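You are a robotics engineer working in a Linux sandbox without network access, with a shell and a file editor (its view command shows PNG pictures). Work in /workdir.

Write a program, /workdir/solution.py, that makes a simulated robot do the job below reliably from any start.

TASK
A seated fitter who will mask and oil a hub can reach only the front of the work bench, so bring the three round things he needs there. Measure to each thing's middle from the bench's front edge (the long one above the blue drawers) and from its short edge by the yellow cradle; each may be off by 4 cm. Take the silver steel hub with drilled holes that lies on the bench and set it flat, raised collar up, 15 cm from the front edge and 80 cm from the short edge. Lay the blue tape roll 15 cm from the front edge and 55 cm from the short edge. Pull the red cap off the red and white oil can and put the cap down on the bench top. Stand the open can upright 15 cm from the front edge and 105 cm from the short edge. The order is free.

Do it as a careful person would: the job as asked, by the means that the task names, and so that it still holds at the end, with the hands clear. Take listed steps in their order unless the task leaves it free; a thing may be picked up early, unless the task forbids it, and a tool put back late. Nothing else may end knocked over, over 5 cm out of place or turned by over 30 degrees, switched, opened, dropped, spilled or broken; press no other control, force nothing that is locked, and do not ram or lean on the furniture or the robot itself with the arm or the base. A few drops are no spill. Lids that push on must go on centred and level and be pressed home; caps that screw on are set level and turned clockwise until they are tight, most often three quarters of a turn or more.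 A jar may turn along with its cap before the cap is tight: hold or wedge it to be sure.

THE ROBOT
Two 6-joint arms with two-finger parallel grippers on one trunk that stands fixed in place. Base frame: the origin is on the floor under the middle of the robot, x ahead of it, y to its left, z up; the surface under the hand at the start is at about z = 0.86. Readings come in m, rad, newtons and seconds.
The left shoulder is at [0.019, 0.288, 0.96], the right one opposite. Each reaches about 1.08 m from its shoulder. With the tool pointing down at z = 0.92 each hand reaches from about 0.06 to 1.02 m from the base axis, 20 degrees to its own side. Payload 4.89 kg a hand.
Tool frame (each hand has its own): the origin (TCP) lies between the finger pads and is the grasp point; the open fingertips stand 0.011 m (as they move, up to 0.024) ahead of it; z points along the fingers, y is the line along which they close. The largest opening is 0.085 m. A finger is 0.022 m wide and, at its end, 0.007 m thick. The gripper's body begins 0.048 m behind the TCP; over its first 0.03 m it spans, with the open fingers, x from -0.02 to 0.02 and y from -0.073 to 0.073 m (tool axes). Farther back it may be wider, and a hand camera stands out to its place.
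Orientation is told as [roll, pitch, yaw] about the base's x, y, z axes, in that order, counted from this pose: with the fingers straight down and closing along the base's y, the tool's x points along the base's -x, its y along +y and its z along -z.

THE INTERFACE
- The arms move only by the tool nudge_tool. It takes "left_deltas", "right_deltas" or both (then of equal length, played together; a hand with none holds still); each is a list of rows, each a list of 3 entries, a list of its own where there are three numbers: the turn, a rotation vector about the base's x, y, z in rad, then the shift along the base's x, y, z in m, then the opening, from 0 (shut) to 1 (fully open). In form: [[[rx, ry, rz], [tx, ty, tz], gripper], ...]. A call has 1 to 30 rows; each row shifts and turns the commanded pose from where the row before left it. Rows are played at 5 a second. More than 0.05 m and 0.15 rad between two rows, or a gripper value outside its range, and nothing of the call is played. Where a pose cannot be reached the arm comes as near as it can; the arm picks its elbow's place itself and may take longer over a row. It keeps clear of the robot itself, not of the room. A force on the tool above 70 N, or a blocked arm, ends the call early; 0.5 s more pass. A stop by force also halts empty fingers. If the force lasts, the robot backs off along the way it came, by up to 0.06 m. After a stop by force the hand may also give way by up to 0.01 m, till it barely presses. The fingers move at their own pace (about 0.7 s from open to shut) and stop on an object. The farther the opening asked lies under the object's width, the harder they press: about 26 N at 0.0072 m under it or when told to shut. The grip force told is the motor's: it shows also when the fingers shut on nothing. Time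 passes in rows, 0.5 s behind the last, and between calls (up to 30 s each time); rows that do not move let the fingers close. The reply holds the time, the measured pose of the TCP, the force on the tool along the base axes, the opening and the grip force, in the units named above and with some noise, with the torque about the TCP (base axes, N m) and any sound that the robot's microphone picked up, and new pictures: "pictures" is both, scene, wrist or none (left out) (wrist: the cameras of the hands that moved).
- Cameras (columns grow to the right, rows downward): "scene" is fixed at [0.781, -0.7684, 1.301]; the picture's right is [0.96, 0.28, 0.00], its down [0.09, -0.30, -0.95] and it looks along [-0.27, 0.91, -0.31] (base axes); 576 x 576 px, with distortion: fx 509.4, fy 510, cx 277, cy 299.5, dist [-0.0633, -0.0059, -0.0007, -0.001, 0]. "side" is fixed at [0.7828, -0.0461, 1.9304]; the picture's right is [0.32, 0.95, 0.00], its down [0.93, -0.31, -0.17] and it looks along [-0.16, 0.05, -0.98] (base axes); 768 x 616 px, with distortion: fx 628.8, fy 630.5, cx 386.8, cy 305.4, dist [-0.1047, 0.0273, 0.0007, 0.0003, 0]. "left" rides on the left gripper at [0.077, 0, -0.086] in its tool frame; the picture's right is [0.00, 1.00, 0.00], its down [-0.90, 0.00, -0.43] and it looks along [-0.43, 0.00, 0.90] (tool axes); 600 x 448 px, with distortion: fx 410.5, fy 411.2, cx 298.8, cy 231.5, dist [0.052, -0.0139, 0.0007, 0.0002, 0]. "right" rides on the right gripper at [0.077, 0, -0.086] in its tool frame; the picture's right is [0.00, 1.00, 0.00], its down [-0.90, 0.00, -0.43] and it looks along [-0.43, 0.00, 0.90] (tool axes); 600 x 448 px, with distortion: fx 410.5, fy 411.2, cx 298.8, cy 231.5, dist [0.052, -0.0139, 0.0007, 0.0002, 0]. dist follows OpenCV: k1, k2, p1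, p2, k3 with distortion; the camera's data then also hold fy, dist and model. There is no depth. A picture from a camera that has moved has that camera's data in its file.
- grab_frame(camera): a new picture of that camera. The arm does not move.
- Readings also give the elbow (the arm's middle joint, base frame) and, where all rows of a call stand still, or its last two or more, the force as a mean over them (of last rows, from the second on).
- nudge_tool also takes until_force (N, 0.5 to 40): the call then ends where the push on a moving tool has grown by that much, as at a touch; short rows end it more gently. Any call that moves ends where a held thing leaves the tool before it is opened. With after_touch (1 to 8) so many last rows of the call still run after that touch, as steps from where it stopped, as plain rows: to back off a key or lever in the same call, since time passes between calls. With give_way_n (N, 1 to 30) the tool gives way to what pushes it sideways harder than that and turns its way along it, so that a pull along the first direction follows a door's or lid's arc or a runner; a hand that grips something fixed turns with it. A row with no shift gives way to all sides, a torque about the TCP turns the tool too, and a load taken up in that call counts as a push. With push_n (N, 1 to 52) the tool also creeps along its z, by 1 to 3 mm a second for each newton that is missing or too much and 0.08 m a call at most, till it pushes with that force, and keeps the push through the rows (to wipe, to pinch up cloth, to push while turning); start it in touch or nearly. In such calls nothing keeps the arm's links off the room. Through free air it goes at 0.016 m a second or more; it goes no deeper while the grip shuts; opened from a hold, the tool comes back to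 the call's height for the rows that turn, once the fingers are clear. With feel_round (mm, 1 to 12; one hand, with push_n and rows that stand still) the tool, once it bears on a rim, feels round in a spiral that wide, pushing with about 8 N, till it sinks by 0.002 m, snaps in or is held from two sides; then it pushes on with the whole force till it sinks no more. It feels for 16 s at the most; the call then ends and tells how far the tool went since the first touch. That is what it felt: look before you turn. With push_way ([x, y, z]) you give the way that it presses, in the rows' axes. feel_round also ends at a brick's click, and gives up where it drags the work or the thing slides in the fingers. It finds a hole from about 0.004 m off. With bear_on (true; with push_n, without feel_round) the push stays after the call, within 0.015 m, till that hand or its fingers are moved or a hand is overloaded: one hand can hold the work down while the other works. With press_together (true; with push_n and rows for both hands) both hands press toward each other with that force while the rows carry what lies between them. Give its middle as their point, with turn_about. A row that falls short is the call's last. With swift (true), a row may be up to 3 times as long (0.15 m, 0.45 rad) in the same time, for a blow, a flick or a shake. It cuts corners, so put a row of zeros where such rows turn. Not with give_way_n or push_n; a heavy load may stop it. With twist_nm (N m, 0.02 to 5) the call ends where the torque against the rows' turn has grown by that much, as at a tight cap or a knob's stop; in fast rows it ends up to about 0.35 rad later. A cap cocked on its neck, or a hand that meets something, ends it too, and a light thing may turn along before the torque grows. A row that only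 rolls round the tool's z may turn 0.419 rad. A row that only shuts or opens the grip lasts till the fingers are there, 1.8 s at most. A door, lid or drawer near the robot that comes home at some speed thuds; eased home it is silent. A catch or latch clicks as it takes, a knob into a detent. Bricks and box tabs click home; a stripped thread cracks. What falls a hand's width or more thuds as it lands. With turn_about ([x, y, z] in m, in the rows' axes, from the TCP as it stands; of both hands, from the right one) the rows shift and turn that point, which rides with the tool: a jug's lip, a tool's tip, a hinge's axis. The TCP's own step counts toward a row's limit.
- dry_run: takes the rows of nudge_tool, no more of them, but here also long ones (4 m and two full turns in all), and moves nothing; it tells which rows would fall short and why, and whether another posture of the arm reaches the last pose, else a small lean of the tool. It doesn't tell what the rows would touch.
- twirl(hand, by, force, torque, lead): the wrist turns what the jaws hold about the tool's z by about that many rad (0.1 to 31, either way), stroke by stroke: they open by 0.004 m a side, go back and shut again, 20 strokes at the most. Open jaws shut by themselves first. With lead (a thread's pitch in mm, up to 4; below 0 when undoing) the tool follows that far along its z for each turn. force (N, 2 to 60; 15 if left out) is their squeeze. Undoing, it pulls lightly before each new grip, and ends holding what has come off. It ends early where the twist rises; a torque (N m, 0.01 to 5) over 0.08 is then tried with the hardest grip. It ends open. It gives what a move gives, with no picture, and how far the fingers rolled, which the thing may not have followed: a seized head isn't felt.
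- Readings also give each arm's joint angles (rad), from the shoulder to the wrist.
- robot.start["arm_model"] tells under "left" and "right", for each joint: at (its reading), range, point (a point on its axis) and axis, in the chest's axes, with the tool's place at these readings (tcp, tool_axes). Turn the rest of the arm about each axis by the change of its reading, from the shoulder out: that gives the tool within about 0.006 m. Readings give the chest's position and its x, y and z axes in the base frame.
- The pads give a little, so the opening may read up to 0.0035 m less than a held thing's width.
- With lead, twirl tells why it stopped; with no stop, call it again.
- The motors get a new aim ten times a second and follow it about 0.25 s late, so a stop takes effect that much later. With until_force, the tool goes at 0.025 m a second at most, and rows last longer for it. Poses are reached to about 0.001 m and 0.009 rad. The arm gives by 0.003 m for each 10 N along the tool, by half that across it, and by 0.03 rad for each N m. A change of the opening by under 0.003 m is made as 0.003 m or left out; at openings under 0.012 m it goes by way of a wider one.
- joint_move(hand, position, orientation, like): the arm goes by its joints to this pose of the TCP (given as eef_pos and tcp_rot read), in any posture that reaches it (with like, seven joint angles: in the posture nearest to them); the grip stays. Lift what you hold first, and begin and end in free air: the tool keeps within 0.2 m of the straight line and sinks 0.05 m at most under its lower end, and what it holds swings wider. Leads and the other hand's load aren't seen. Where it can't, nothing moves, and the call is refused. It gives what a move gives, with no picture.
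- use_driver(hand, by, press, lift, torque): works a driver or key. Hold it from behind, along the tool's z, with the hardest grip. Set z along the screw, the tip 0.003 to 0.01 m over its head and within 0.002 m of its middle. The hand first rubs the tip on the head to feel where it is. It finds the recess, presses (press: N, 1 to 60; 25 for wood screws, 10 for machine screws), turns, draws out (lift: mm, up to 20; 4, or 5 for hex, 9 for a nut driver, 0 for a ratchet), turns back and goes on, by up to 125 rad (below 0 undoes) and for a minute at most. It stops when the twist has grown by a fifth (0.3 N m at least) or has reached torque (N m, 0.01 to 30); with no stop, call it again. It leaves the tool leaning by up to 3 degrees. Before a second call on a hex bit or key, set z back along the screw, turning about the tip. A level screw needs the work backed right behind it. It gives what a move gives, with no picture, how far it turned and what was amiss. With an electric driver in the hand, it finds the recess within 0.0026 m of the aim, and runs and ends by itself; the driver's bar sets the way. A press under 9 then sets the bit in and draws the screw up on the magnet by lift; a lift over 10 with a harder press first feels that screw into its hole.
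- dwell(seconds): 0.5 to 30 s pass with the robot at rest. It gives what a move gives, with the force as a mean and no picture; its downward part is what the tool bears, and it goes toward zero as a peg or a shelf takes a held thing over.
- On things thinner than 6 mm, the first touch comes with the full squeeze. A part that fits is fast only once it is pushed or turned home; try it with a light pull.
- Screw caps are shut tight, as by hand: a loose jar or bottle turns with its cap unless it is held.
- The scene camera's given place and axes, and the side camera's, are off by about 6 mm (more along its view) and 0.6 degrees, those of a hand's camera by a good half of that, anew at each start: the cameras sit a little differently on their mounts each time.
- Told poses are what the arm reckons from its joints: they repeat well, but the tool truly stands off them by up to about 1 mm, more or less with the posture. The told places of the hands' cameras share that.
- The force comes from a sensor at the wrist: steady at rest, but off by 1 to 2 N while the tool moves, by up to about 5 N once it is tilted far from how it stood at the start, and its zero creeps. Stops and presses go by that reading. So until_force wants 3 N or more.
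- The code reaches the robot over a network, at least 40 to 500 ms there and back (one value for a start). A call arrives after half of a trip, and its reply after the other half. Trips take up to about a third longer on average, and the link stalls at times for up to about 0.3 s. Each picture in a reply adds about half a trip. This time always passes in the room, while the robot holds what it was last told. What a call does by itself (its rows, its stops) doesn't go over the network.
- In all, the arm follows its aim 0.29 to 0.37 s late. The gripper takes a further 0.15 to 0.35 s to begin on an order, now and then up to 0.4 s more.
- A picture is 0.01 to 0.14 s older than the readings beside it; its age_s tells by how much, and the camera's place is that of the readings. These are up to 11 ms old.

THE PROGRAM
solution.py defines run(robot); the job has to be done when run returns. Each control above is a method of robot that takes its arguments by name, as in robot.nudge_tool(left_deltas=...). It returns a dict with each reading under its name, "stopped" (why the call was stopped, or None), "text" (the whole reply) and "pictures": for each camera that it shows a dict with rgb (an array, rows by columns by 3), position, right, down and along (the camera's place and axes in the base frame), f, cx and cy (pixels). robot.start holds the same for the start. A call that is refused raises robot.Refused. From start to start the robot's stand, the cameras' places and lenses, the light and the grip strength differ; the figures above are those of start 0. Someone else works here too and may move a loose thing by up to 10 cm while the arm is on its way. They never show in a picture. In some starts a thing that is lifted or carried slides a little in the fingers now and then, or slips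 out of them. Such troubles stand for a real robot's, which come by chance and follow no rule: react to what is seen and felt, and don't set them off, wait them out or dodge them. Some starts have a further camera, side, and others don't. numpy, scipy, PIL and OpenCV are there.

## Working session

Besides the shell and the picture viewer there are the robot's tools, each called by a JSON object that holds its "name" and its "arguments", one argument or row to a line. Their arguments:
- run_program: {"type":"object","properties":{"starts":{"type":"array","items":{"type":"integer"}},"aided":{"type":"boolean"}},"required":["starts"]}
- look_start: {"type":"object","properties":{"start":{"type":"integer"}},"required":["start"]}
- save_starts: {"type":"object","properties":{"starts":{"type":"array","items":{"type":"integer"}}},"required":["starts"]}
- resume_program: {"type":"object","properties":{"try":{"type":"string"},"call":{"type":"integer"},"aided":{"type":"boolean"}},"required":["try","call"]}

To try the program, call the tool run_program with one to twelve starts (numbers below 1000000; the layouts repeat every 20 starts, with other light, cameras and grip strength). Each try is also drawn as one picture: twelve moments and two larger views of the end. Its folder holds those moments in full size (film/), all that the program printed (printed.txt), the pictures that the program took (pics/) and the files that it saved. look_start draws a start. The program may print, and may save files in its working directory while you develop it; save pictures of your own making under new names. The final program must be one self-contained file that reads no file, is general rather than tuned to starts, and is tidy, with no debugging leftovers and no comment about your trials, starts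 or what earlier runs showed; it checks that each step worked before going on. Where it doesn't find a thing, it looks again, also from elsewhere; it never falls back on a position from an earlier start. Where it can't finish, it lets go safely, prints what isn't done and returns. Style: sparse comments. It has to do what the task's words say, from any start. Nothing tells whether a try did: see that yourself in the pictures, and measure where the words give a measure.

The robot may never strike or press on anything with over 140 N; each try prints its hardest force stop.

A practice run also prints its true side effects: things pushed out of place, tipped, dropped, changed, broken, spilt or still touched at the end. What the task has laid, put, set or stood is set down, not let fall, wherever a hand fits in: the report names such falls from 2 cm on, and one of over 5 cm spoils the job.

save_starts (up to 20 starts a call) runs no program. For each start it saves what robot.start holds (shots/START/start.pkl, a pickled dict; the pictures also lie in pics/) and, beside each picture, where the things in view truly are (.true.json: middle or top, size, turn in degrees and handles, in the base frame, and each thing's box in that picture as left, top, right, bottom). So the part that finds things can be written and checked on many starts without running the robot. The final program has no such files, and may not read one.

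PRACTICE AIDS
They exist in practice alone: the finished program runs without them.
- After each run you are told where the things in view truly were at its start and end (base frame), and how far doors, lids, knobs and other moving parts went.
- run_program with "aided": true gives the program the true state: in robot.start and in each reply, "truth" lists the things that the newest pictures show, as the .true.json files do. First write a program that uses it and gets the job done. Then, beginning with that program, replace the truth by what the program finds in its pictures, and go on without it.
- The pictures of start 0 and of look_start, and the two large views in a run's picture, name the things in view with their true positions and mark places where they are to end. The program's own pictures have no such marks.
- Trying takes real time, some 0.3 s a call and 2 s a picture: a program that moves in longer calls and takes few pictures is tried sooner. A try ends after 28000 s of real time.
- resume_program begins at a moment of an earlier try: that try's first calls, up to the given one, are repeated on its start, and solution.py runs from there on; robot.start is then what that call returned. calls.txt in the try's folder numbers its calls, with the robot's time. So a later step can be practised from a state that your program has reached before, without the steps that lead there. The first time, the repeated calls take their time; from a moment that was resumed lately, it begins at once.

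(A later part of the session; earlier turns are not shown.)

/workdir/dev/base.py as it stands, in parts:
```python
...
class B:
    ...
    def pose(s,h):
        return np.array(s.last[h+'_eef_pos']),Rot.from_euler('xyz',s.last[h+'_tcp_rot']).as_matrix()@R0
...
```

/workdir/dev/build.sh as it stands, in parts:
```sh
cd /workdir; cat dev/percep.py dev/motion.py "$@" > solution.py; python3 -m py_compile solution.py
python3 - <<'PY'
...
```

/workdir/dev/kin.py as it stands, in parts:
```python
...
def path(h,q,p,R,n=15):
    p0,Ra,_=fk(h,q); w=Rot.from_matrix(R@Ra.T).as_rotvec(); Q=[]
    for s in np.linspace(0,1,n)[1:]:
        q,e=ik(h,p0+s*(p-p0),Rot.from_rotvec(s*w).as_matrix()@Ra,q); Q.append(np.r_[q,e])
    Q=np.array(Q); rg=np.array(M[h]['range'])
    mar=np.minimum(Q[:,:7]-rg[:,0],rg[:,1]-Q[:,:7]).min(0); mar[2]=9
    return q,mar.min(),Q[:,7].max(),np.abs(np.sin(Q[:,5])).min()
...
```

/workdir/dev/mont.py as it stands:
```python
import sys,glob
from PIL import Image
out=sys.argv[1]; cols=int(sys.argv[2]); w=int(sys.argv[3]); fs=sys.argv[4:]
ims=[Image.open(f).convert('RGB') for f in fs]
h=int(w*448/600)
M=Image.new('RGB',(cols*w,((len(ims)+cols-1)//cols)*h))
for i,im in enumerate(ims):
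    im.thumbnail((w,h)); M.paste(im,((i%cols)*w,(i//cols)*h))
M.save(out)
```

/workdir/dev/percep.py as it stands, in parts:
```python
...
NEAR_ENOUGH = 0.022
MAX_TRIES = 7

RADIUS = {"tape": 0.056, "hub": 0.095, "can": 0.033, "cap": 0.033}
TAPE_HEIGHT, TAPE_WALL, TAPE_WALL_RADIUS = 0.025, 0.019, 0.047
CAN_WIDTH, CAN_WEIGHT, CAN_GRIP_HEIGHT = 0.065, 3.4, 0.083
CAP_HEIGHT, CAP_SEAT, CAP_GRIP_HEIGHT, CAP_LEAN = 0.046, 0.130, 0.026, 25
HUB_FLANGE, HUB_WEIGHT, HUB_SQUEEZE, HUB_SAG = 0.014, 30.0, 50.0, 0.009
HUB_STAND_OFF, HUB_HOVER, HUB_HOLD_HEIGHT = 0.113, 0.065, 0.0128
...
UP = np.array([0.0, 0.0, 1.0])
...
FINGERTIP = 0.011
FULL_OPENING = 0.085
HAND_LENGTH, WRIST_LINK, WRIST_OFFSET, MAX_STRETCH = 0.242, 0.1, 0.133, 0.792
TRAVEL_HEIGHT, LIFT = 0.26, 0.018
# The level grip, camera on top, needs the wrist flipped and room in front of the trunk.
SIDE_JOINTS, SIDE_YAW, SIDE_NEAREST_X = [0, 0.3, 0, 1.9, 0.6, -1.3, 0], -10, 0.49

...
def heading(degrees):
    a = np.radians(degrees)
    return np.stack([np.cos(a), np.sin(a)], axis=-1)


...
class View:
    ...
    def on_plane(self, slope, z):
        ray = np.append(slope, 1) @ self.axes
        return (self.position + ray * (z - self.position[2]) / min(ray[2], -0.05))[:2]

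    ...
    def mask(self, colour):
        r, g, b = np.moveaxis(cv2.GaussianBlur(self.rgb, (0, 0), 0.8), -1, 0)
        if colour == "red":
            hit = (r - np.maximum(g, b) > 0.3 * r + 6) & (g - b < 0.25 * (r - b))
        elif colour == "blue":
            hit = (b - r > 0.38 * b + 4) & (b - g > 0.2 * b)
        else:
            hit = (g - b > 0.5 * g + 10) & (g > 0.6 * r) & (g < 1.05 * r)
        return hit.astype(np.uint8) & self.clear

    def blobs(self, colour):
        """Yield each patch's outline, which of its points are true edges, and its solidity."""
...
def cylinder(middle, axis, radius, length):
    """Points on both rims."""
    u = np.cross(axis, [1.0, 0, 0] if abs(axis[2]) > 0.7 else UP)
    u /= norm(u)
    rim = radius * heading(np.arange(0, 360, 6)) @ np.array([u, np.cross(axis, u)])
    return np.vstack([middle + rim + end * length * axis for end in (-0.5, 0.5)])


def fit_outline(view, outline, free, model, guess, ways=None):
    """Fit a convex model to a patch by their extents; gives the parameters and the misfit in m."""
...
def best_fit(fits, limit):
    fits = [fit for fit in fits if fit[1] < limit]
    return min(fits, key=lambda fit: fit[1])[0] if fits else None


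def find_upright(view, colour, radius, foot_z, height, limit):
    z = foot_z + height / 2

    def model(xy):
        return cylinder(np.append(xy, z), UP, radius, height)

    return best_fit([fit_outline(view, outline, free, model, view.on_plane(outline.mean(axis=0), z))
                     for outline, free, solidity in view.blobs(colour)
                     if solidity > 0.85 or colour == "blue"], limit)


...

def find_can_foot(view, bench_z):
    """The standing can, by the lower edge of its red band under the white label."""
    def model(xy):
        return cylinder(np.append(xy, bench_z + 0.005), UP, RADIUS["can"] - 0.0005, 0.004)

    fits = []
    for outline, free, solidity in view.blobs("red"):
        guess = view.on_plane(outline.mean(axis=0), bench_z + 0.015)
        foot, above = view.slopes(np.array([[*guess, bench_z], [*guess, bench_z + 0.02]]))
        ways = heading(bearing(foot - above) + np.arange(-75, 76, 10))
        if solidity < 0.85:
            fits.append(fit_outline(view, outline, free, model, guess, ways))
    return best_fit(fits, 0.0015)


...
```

View /workdir/runs/007_start0/film.png

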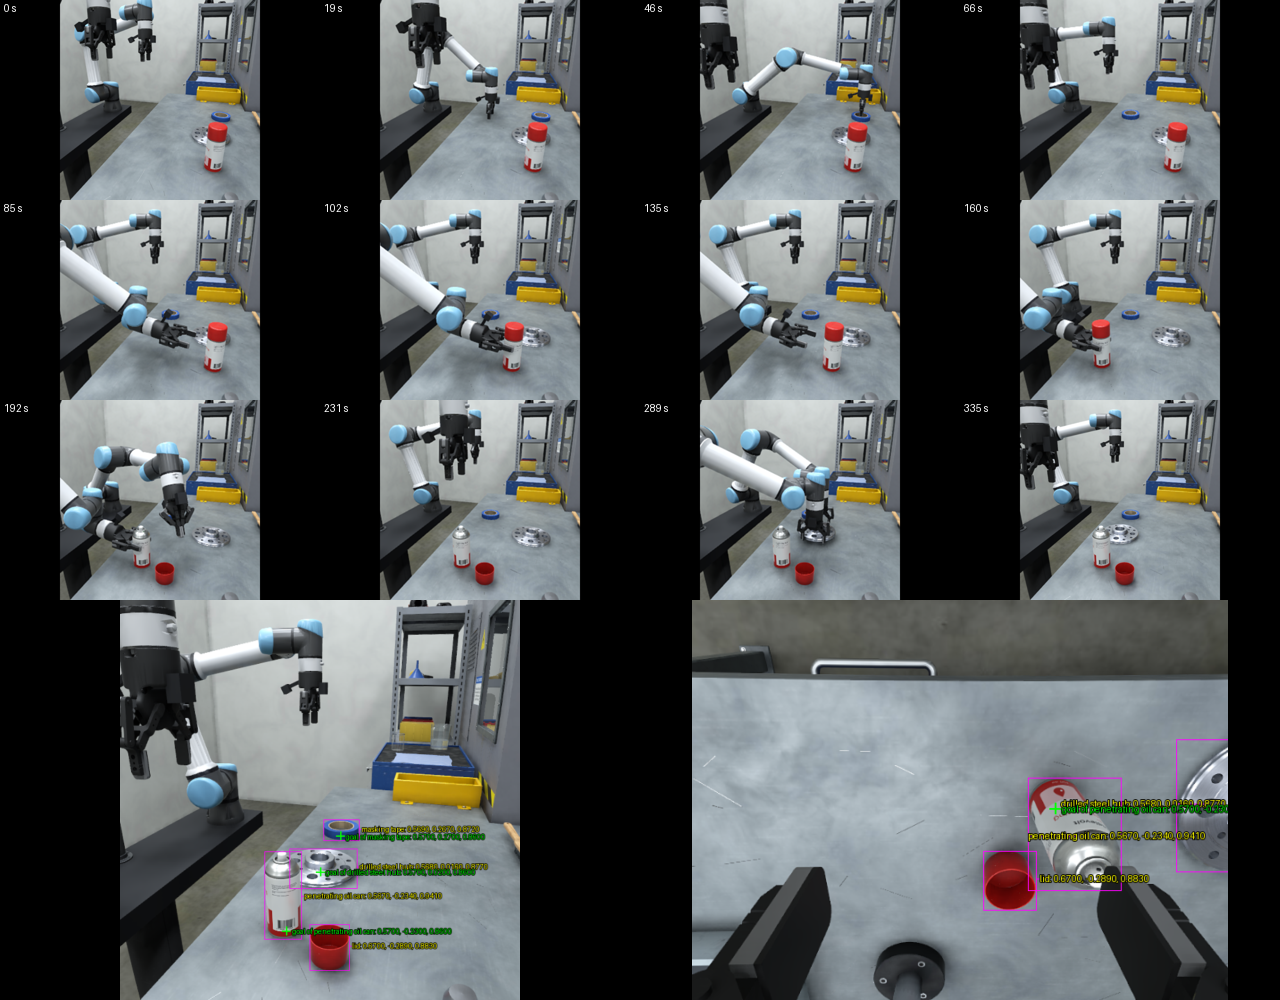

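```bash
cd /workdir && grep -v "TRUE bolt" runs/007_start25/log.txt | grep -n -B1 -A1 -E "carry_can|set_down<let_go|set_opening<grip_can" | cut -c1-190 | sed -e 's/l \[0.4[0-9]* 0.35[0-9]* 1.[0-9]*\] F\[[^]]*\] o0.0[0-9]*\/[0-9]* |//' | head -120; grep -h "left the tool" runs/*/calls.txt | head -3; head -5 runs/007_start0/calls.txt
```

```text
60-46 101.0 steady_force<grip_can<move_can   r [0.8315 -0.2292 0.9428] F[0.8 -4.6 4.4] o0.0851/0 
61:47 103.7 set_opening<grip_can<move_can  r [0.8315 -0.2294 0.9429] F[1.1 -4.3 4.2] o0.0648/22 
62-   TRUE penetrating oil can [0.83, -0.23, 0.959] -90.0 0
63-   TRUE lid [0.83, -0.23, 1.031] -90.0 0
64:48 105.6 carry<carry_can<move_can  r [0.8316 -0.2298 0.9609] F[1.7 -4.7 0.6] o0.0648/22 
65-   TRUE penetrating oil can [0.787, -0.238, 0.959] -90.0 0
66-   TRUE lid [0.787, -0.238, 1.031] -90.0 0
67:49 107.6 carry<carry_can<move_can  r [0.7881 -0.238 0.961] F[1.8 -4.0 1.3] o0.0648/22 
68:50 108.9 steady_force<carry_can<move_can   r [0.7881 -0.2379 0.9609] F[1.8 -4.6 1.4] o0.0648/22 
69-   TRUE penetrating oil can [0.747, -0.248, 0.941] -90.0 0
70-   TRUE lid [0.747, -0.248, 1.013] -90.0 0
71:51 110.8 carry<carry_can<move_can  r [0.7439 -0.2474 0.962] F[3.1 -3.7 5.1] o0.0648/21 
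72:52 112.0 steady_force<carry_can<move_can   r [0.7439 -0.2474 0.962] F[3.1 -4.0 6.5] o0.0648/22 
73:53 113.7 feel<set_down<let_go  r [0.7439 -0.2474 0.962] F[2.4 -4.4 5.2] o0.0648/22 row 5 (right hand): the force on the tool changed b
74-54 115.8 set_opening<let_go<clear_hands  r [0.7439 -0.2474 0.962] F[2.2 -4.7 4.0] o0.0851/0 
--
96-72 155.1 steady_force<grip_can<move_can   r [0.749 -0.2479 0.9429] F[1.5 -4.5 4.1] o0.0851/0 
97:73 158.0 set_opening<grip_can<move_can  r [0.749 -0.2481 0.943] F[1.6 -5.0 4.1] o0.0648/22 
98-   TRUE penetrating oil can [0.747, -0.248, 0.959] -90.0 0
99-   TRUE lid [0.747, -0.248, 1.031] -90.0 0
100:74 159.9 carry<carry_can<move_can  r [0.7488 -0.248 0.9607] F[1.8 -4.6 1.2] o0.0648/22 
101-   TRUE penetrating oil can [0.703, -0.257, 0.959] -90.0 0
102-   TRUE lid [0.703, -0.257, 1.031] -90.0 0
103:75 161.8 carry<carry_can<move_can  r [0.704 -0.2568 0.9613] F[2.2 -4.6 1.4] o0.0648/22 
104:76 163.0 steady_force<carry_can<move_can   r [0.704 -0.2567 0.961] F[2.0 -4.5 1.0] o0.0648/22 
105-   TRUE penetrating oil can [0.669, -0.267, 0.941] -89.0 0
106-   TRUE lid [0.669, -0.267, 1.013] -89.0 0
107:77 165.0 carry<carry_can<move_can  r [0.6596 -0.2644 0.9619] F[1.6 -4.3 5.6] o0.0653/22 
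108:78 166.3 steady_force<carry_can<move_can   r [0.6595 -0.2645 0.9619] F[2.8 -3.9 4.3] o0.0653/21 
109:79 167.8 feel<set_down<let_go  r [0.6595 -0.2645 0.9619] F[2.2 -4.4 5.0] o0.0653/22 row 4 (right hand): the force on the tool changed b
110-80 169.8 set_opening<let_go<clear_hands  r [0.6594 -0.2645 0.9619] F[1.8 -4.2 4.0] o0.0851/0 
--
132-98 208.8 steady_force<grip_can<move_can   r [0.6706 -0.2662 0.9428] F[1.2 -4.9 4.3] o0.0851/0 
133:99 211.0 set_opening<grip_can<move_can  r [0.6706 -0.2662 0.9428] F[1.4 -4.9 4.2] o0.0653/22 
134-   TRUE penetrating oil can [0.669, -0.266, 0.959] -89.0 0
135-   TRUE lid [0.669, -0.266, 1.031] -89.0 0
136:100 212.9 carry<carry_can<move_can  r [0.6709 -0.2664 0.9609] F[1.6 -4.9 0.4] o0.0653/22 
137-   TRUE penetrating oil can [0.635, -0.272, 0.959] -89.0 0
138-   TRUE lid [0.635, -0.272, 1.031] -89.0 0
139:101 214.7 carry<carry_can<move_can  r [0.6366 -0.2713 0.9609] F[1.6 -4.5 1.3] o0.0653/21 
140:102 215.9 steady_force<carry_can<move_can   r [0.6366 -0.2713 0.9608] F[1.8 -4.6 1.3] o0.0653/22 
141-   TRUE penetrating oil can [0.61, -0.278, 0.941] -90.0 0
142-   TRUE lid [0.61, -0.278, 1.013] -90.0 0
143:103 217.6 carry<carry_can<move_can  r [0.6034 -0.276 0.9622] F[3.5 -3.9 5.9] o0.0653/22 
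144:104 218.9 steady_force<carry_can<move_can   r [0.6033 -0.276 0.9621] F[3.7 -4.1 6.8] o0.0653/22 
145:105 220.6 feel<set_down<let_go  r [0.6034 -0.276 0.9621] F[3.0 -4.8 6.1] o0.0653/22 row 4 (right hand): the force on the tool changed b
146-106 222.9 set_opening<let_go<clear_hands  r [0.6034 -0.276 0.9621] F[2.2 -4.8 4.3] o0.0851/0 
--
168-124 261.8 steady_force<grip_can<move_can   r [0.6111 -0.2777 0.943] F[1.1 -4.5 4.8] o0.0851/0 
169:125 264.7 set_opening<grip_can<move_can  r [0.6111 -0.2777 0.943] F[1.4 -4.9 4.6] o0.0648/22 
170-   TRUE penetrating oil can [0.61, -0.278, 0.959] -90.0 0
171-   TRUE lid [0.61, -0.278, 1.031] -90.0 0
172:126 266.6 carry<carry_can<move_can  r [0.6113 -0.2776 0.9611] F[1.2 -4.6 0.9] o0.0648/22 
173-   TRUE penetrating oil can [0.568, -0.281, 0.959] -90.0 0
174-   TRUE lid [0.568, -0.281, 1.031] -90.0 0
175:127 268.6 carry<carry_can<move_can  r [0.5694 -0.2813 0.9613] F[2.0 -4.6 1.2] o0.0648/22 
176:128 269.8 steady_force<carry_can<move_can   r [0.5694 -0.2813 0.9609] F[1.8 -4.7 1.2] o0.0648/22 
177-   TRUE penetrating oil can [0.569, -0.281, 0.941] -90.0 0
178-   TRUE lid [0.569, -0.281, 1.013] -90.0 0
179:129 273.0 feel<set_down<carry_can  r [0.5697 -0.2807 0.9429] F[1.5 -5.1 4.6] o0.0648/22 row 12 (right hand): the force on the tool changed 
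180:130 274.5 feel<set_down<carry_can  r [0.5697 -0.2807 0.9429] F[1.7 -4.7 5.3] o0.0648/22 row 3 (right hand): the force on the tool changed b
181-131 279.8 travel<pull_cap<move_can  l [0.5395 -0.2402 1.1202] F[0.7 -0.1 -2.1] o0.0851/0 
--
207-150 320.9 park<move_can<finish  l [0.44 0.3568 1.2006] F[0.1 0.3 -0.3] o0.0851/0 
208:151 322.3 feel<set_down<let_go  r [0.5697 -0.2808 0.9429] F[1.5 -4.8 5.3] o0.0648/22 row 4 (right hand): the force on the tool changed b
209-152 324.4 set_opening<let_go<move_can  r [0.5697 -0.2808 0.9429] F[1.5 -4.7 4.4] o0.0851/0 
1 2.1 s nudge_tool
2 6.0 s nudge_tool
3 6.2 s grab_frame
4 6.4 s grab_frame
5 11.0 s nudge_tool
```

```bash
cd /workdir && python3 - <<'E'
import json
t=json.load(open('shots/0/pics/000_side.true.json')) if __import__('os').path.exists('shots/0/pics/000_side.true.json') else None
import glob
print(glob.glob('shots/0/*')+glob.glob('shots/0/pics/*'))
if t:
    for x in (t if isinstance(t,list) else t.get('things',t)): print({k:v for k,v in x.items() if k!='box'})
E
```

```text
['shots/0/start.pkl', 'shots/0/pics', 'shots/0/pics/000_scene.png', 'shots/0/pics/000_left.json', 'shots/0/pics/000_left.png', 'shots/0/pics/000_side.true.json', 'shots/0/pics/000_scene.json', 'shots/0/pics/000_scene.true.json', 'shots/0/pics/000_right.true.json', 'shots/0/pics/000_right.png', 'shots/0/pics/000_left.true.json', 'shots/0/pics/000_side.json', 'shots/0/pics/000_right.json', 'shots/0/pics/000_side.png']
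{'name': 'drilled steel hub', 'centre': [0.82, 0.06, 0.877], 'size': [0.19, 0.19, 0.034], 'yaw': -90.0, 'tilt': 0, 'foot_top_z': [0.86, 0.894]}
{'name': 'work bench', 'top': [0.84, -0.25, 0.86], 'size': [1.5, 0.8], 'yaw': -90.0}
{'name': 'masking tape', 'centre': [0.88, 0.32, 0.872], 'size': [0.112, 0.112, 0.025], 'yaw': -90.0, 'tilt': 0, 'foot_top_z': [0.86, 0.885]}
{'name': 'penetrating oil can', 'centre': [0.83, -0.18, 0.941], 'size': [0.066, 0.066, 0.162], 'yaw': -90.0, 'tilt': 0, 'foot_top_z': [0.86, 1.021]}
```

```bash
cd /workdir && cp dev/motion.py dev/motion_v1.py && cp dev/percep.py dev/percep_v1.py && python3 - <<'E'
import re
p=open('dev/percep.py').read()
def rep(s,a,b):
    assert s.count(a)==1,(s.count(a),a)
    return s.replace(a,b)
p=rep(p,'''MAX_TRIES = 7
''','''MAX_TRIES, MAX_REGRIPS = 8, 12
''')
p=rep(p,'''TAPE_HEIGHT, TAPE_WALL, TAPE_WALL_RADIUS = 0.025, 0.019, 0.047
CAN_WIDTH, CAN_WEIGHT, CAN_GRIP_HEIGHT = 0.065, 3.4, 0.083
CAP_HEIGHT, CAP_SEAT, CAP_GRIP_HEIGHT, CAP_LEAN = 0.046, 0.130, 0.026, 25
''','''HEIGHT = {"tape": 0.025, "hub": 0.034, "can": 0.176, "cap": 0.044}
GRIP_WIDTH = {"tape": 0.019, "can": 0.065, "cap": 0.065}
GRIP_HEIGHT = {"tape": 0.028, "hub": 0.036, "can": 0.083, "cap": 0.026}
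TAPE_WALL_RADIUS = 0.047
CAN_WEIGHT, CAN_GRIP_DEPTH = 3.4, 0.005
CAP_SEAT, CAP_LEAN = 0.130, 25
''')
p=rep(p,'''FULL_OPENING = 0.085
''','''FULL_OPENING = 0.085
# Balls round the open fingers, knuckles, camera and body: place in tool axes, radius.
HAND_BALLS = np.array([[0, 0.046, 0, 0.012], [0, -0.046, 0, 0.012], [0, 0.05, -0.06, 0.025],
                       [0, -0.05, -0.06, 0.025], [0.077, 0, -0.09, 0.035], [0, 0, -0.13, 0.045]])
''')
p=rep(p,'''        elif colour == "blue":
            hit = (b - r > 0.38 * b + 4) & (b - g > 0.2 * b)
        else:
            hit = (g - b > 0.5 * g + 10) & (g > 0.6 * r) & (g < 1.05 * r)
''','''        else:
            hit = (b - r > 0.38 * b + 4) & (b - g > 0.2 * b)
''')
a=p.index('def find_upright'); b=p.index('def find_can_foot')
p=p[:a]+'''def fit_upright(view, outline, free, name, foot_z):
    z = foot_z + HEIGHT[name] / 2

    def model(xy):
        return cylinder(np.append(xy, z), UP, RADIUS[name], HEIGHT[name])

    return fit_outline(view, outline, free, model, view.on_plane(outline.mean(axis=0), z))


def find_tape(view, bench_z):
    return best_fit([fit_upright(view, outline, free, "tape", bench_z)
                     for outline, free, _ in view.blobs("blue")], 0.0045)


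def find_seated_cap(view, bench_z):
    return best_fit([fit_upright(view, outline, free, "cap", bench_z + CAP_SEAT)
                     for outline, free, solidity in view.blobs("red") if solidity > 0.85], 0.003)


def find_loose_cap(view, bench_z):
    """x, y of the cap on the bench, followed by the bearing of its axis if it lies on its side."""
    z = bench_z + RADIUS["cap"]

    def lying(pose):
        return cylinder(np.append(pose[:2], z), np.append(heading(pose[2]), 0), RADIUS["cap"], HEIGHT["cap"])

    fits = []
    for outline, free, solidity in view.blobs("red"):
        if solidity > 0.85:
            xy = view.on_plane(outline.mean(axis=0), z)
            fits.append(fit_upright(view, outline, free, "cap", bench_z))
            fits += [fit_outline(view, outline, free, lying, [*xy, angle]) for angle in range(0, 180, 45)]
    return best_fit(fits, 0.0025)


def shows_cap(view, can_xy, bench_z):
    """Whether the can's dome is covered in red; None where the picture does not show the dome."""
    dome = cylinder(np.append(can_xy, bench_z + CAP_SEAT + 0.012), UP, 0.012, 0.004)
    pixels = view.pixels(dome)[None]
    seen, red = (cv2.remap(mask, pixels, None, cv2.INTER_NEAREST).mean()
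                 for mask in (view.clear, view.mask("red")))
    return bool(red > 0.4 * seen) if seen > 0.7 else None


'''+p[b:]
open('dev/percep.py','w').write(p)
E
cat dev/tp.py | head -60; ls runs/007_start25/pics | tr '\n' ' '; cat runs/007_start25/pics/0*5_right.json | head -40 | tr -d '\n ' | cut -c1-900
```

```text
import sys,glob,pickle,json,time; sys.path.insert(0,'dev')
from percep import *
CA=np.array([[0,1,0],[-.9026,0,-.4305],[-.4305,0,.9026]])
def mk(p,op=.085):
    A=np.array([p['right'],p['down'],p['along']]); R=A.T@CA
    return View(p,p['position']-R@[.077,0,-.086],R,op)
def err(x,T,n):
    if x is None: return '   -     '
    if n not in T: return '?%s'%x.round(2)
    return '%4.0f %4.0f'%tuple((x[:2]-T[n]['centre'][:2])*1000)
if __name__=='__main__':
  for f in sorted(sum([glob.glob(a) for a in sys.argv[1:]],[])):
    if 'scene' in f or 'held' in f: continue
    p=pickle.load(open(f,'rb')); T=p['truth']; v=mk(p,.056 if 'tape' in f and '004' in f else .085); t=time.time()
    h=find_hub([v],.86); s=0
    print(f[5:-4].ljust(32),'T',err(find_tape(v,.86),T,'masking tape'),'|S',err(find_seated_cap(v,.86),T,'penetrating oil can'),'|F',err(find_can_foot(v,.86),T,'penetrating oil can'),'|C',err(find_loose_cap(v,.86),T,'lid'),'|H',err(h,T,'drilled steel hub'),'%.2f'%s,'%.1fs'%(time.time()-t))
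000_left.json 000_left.png 000_right.json 000_right.png 000_scene.json 000_scene.png 000_side.json 000_side.png 004_left.json 004_left.png 005_right.json 005_right.png 017_right.json 017_right.png 020_right.json 020_right.png 024_left.json 024_left.png 028_left.json 028_left.png 043_left.json 043_left.png 047_right.json 047_right.png 054_right.json 054_right.png 056_right.json 056_right.png 058_right.json 058_right.png 080_right.json 080_right.png 086_right.json 086_right.png 088_right.json 088_right.png 091_right.json 091_right.png 112_right.json 112_right.png 118_right.json 118_right.png 120_right.json 120_right.png 122_right.json 122_right.png 142_right.json 142_right.png 148_right.json 148_right.png 150_right.json 150_right.png 152_right.json 152_right.png 165_left.json 165_left.png 168_left.json 168_left.png 194_right.json 194_right.png 196_right.json 196_right.png 198_right.json 198_right.png 202_left.json 202_left.png 208_left.json 208_left.png 209_right.json 209_right.png 237_right.json 237_right.png 241_left.json 241_left.png 244_right.json 244_right.png 246_right.json 246_right.png 248_right.json 248_right.png 250_right.json 250_right.png {"position":[0.4231,-0.2998,1.3358],"right":[-0.0002,1.0,-0.0002],"down":[0.9033,0.0003,0.4288],"along":[0.4288,-0.0001,-0.9033],"f":410.5,"cx":298.8,"cy":231.5,"fy":411.2,"dist":[0.052,-0.0139,0.0007,0.0002,0],"model":"radial","age_s":0.039}
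```

```bash
cd /workdir && python3 dev/mont.py /tmp/m.png 3 500 runs/007_start0/pics/017_right.png runs/007_start0/pics/110_left.png runs/007_start0/pics/114_left.png runs/007_start0/pics/142_right.png runs/007_start0/pics/144_right.png runs/007_start0/pics/146_right.png
```

```text
(no output)
```

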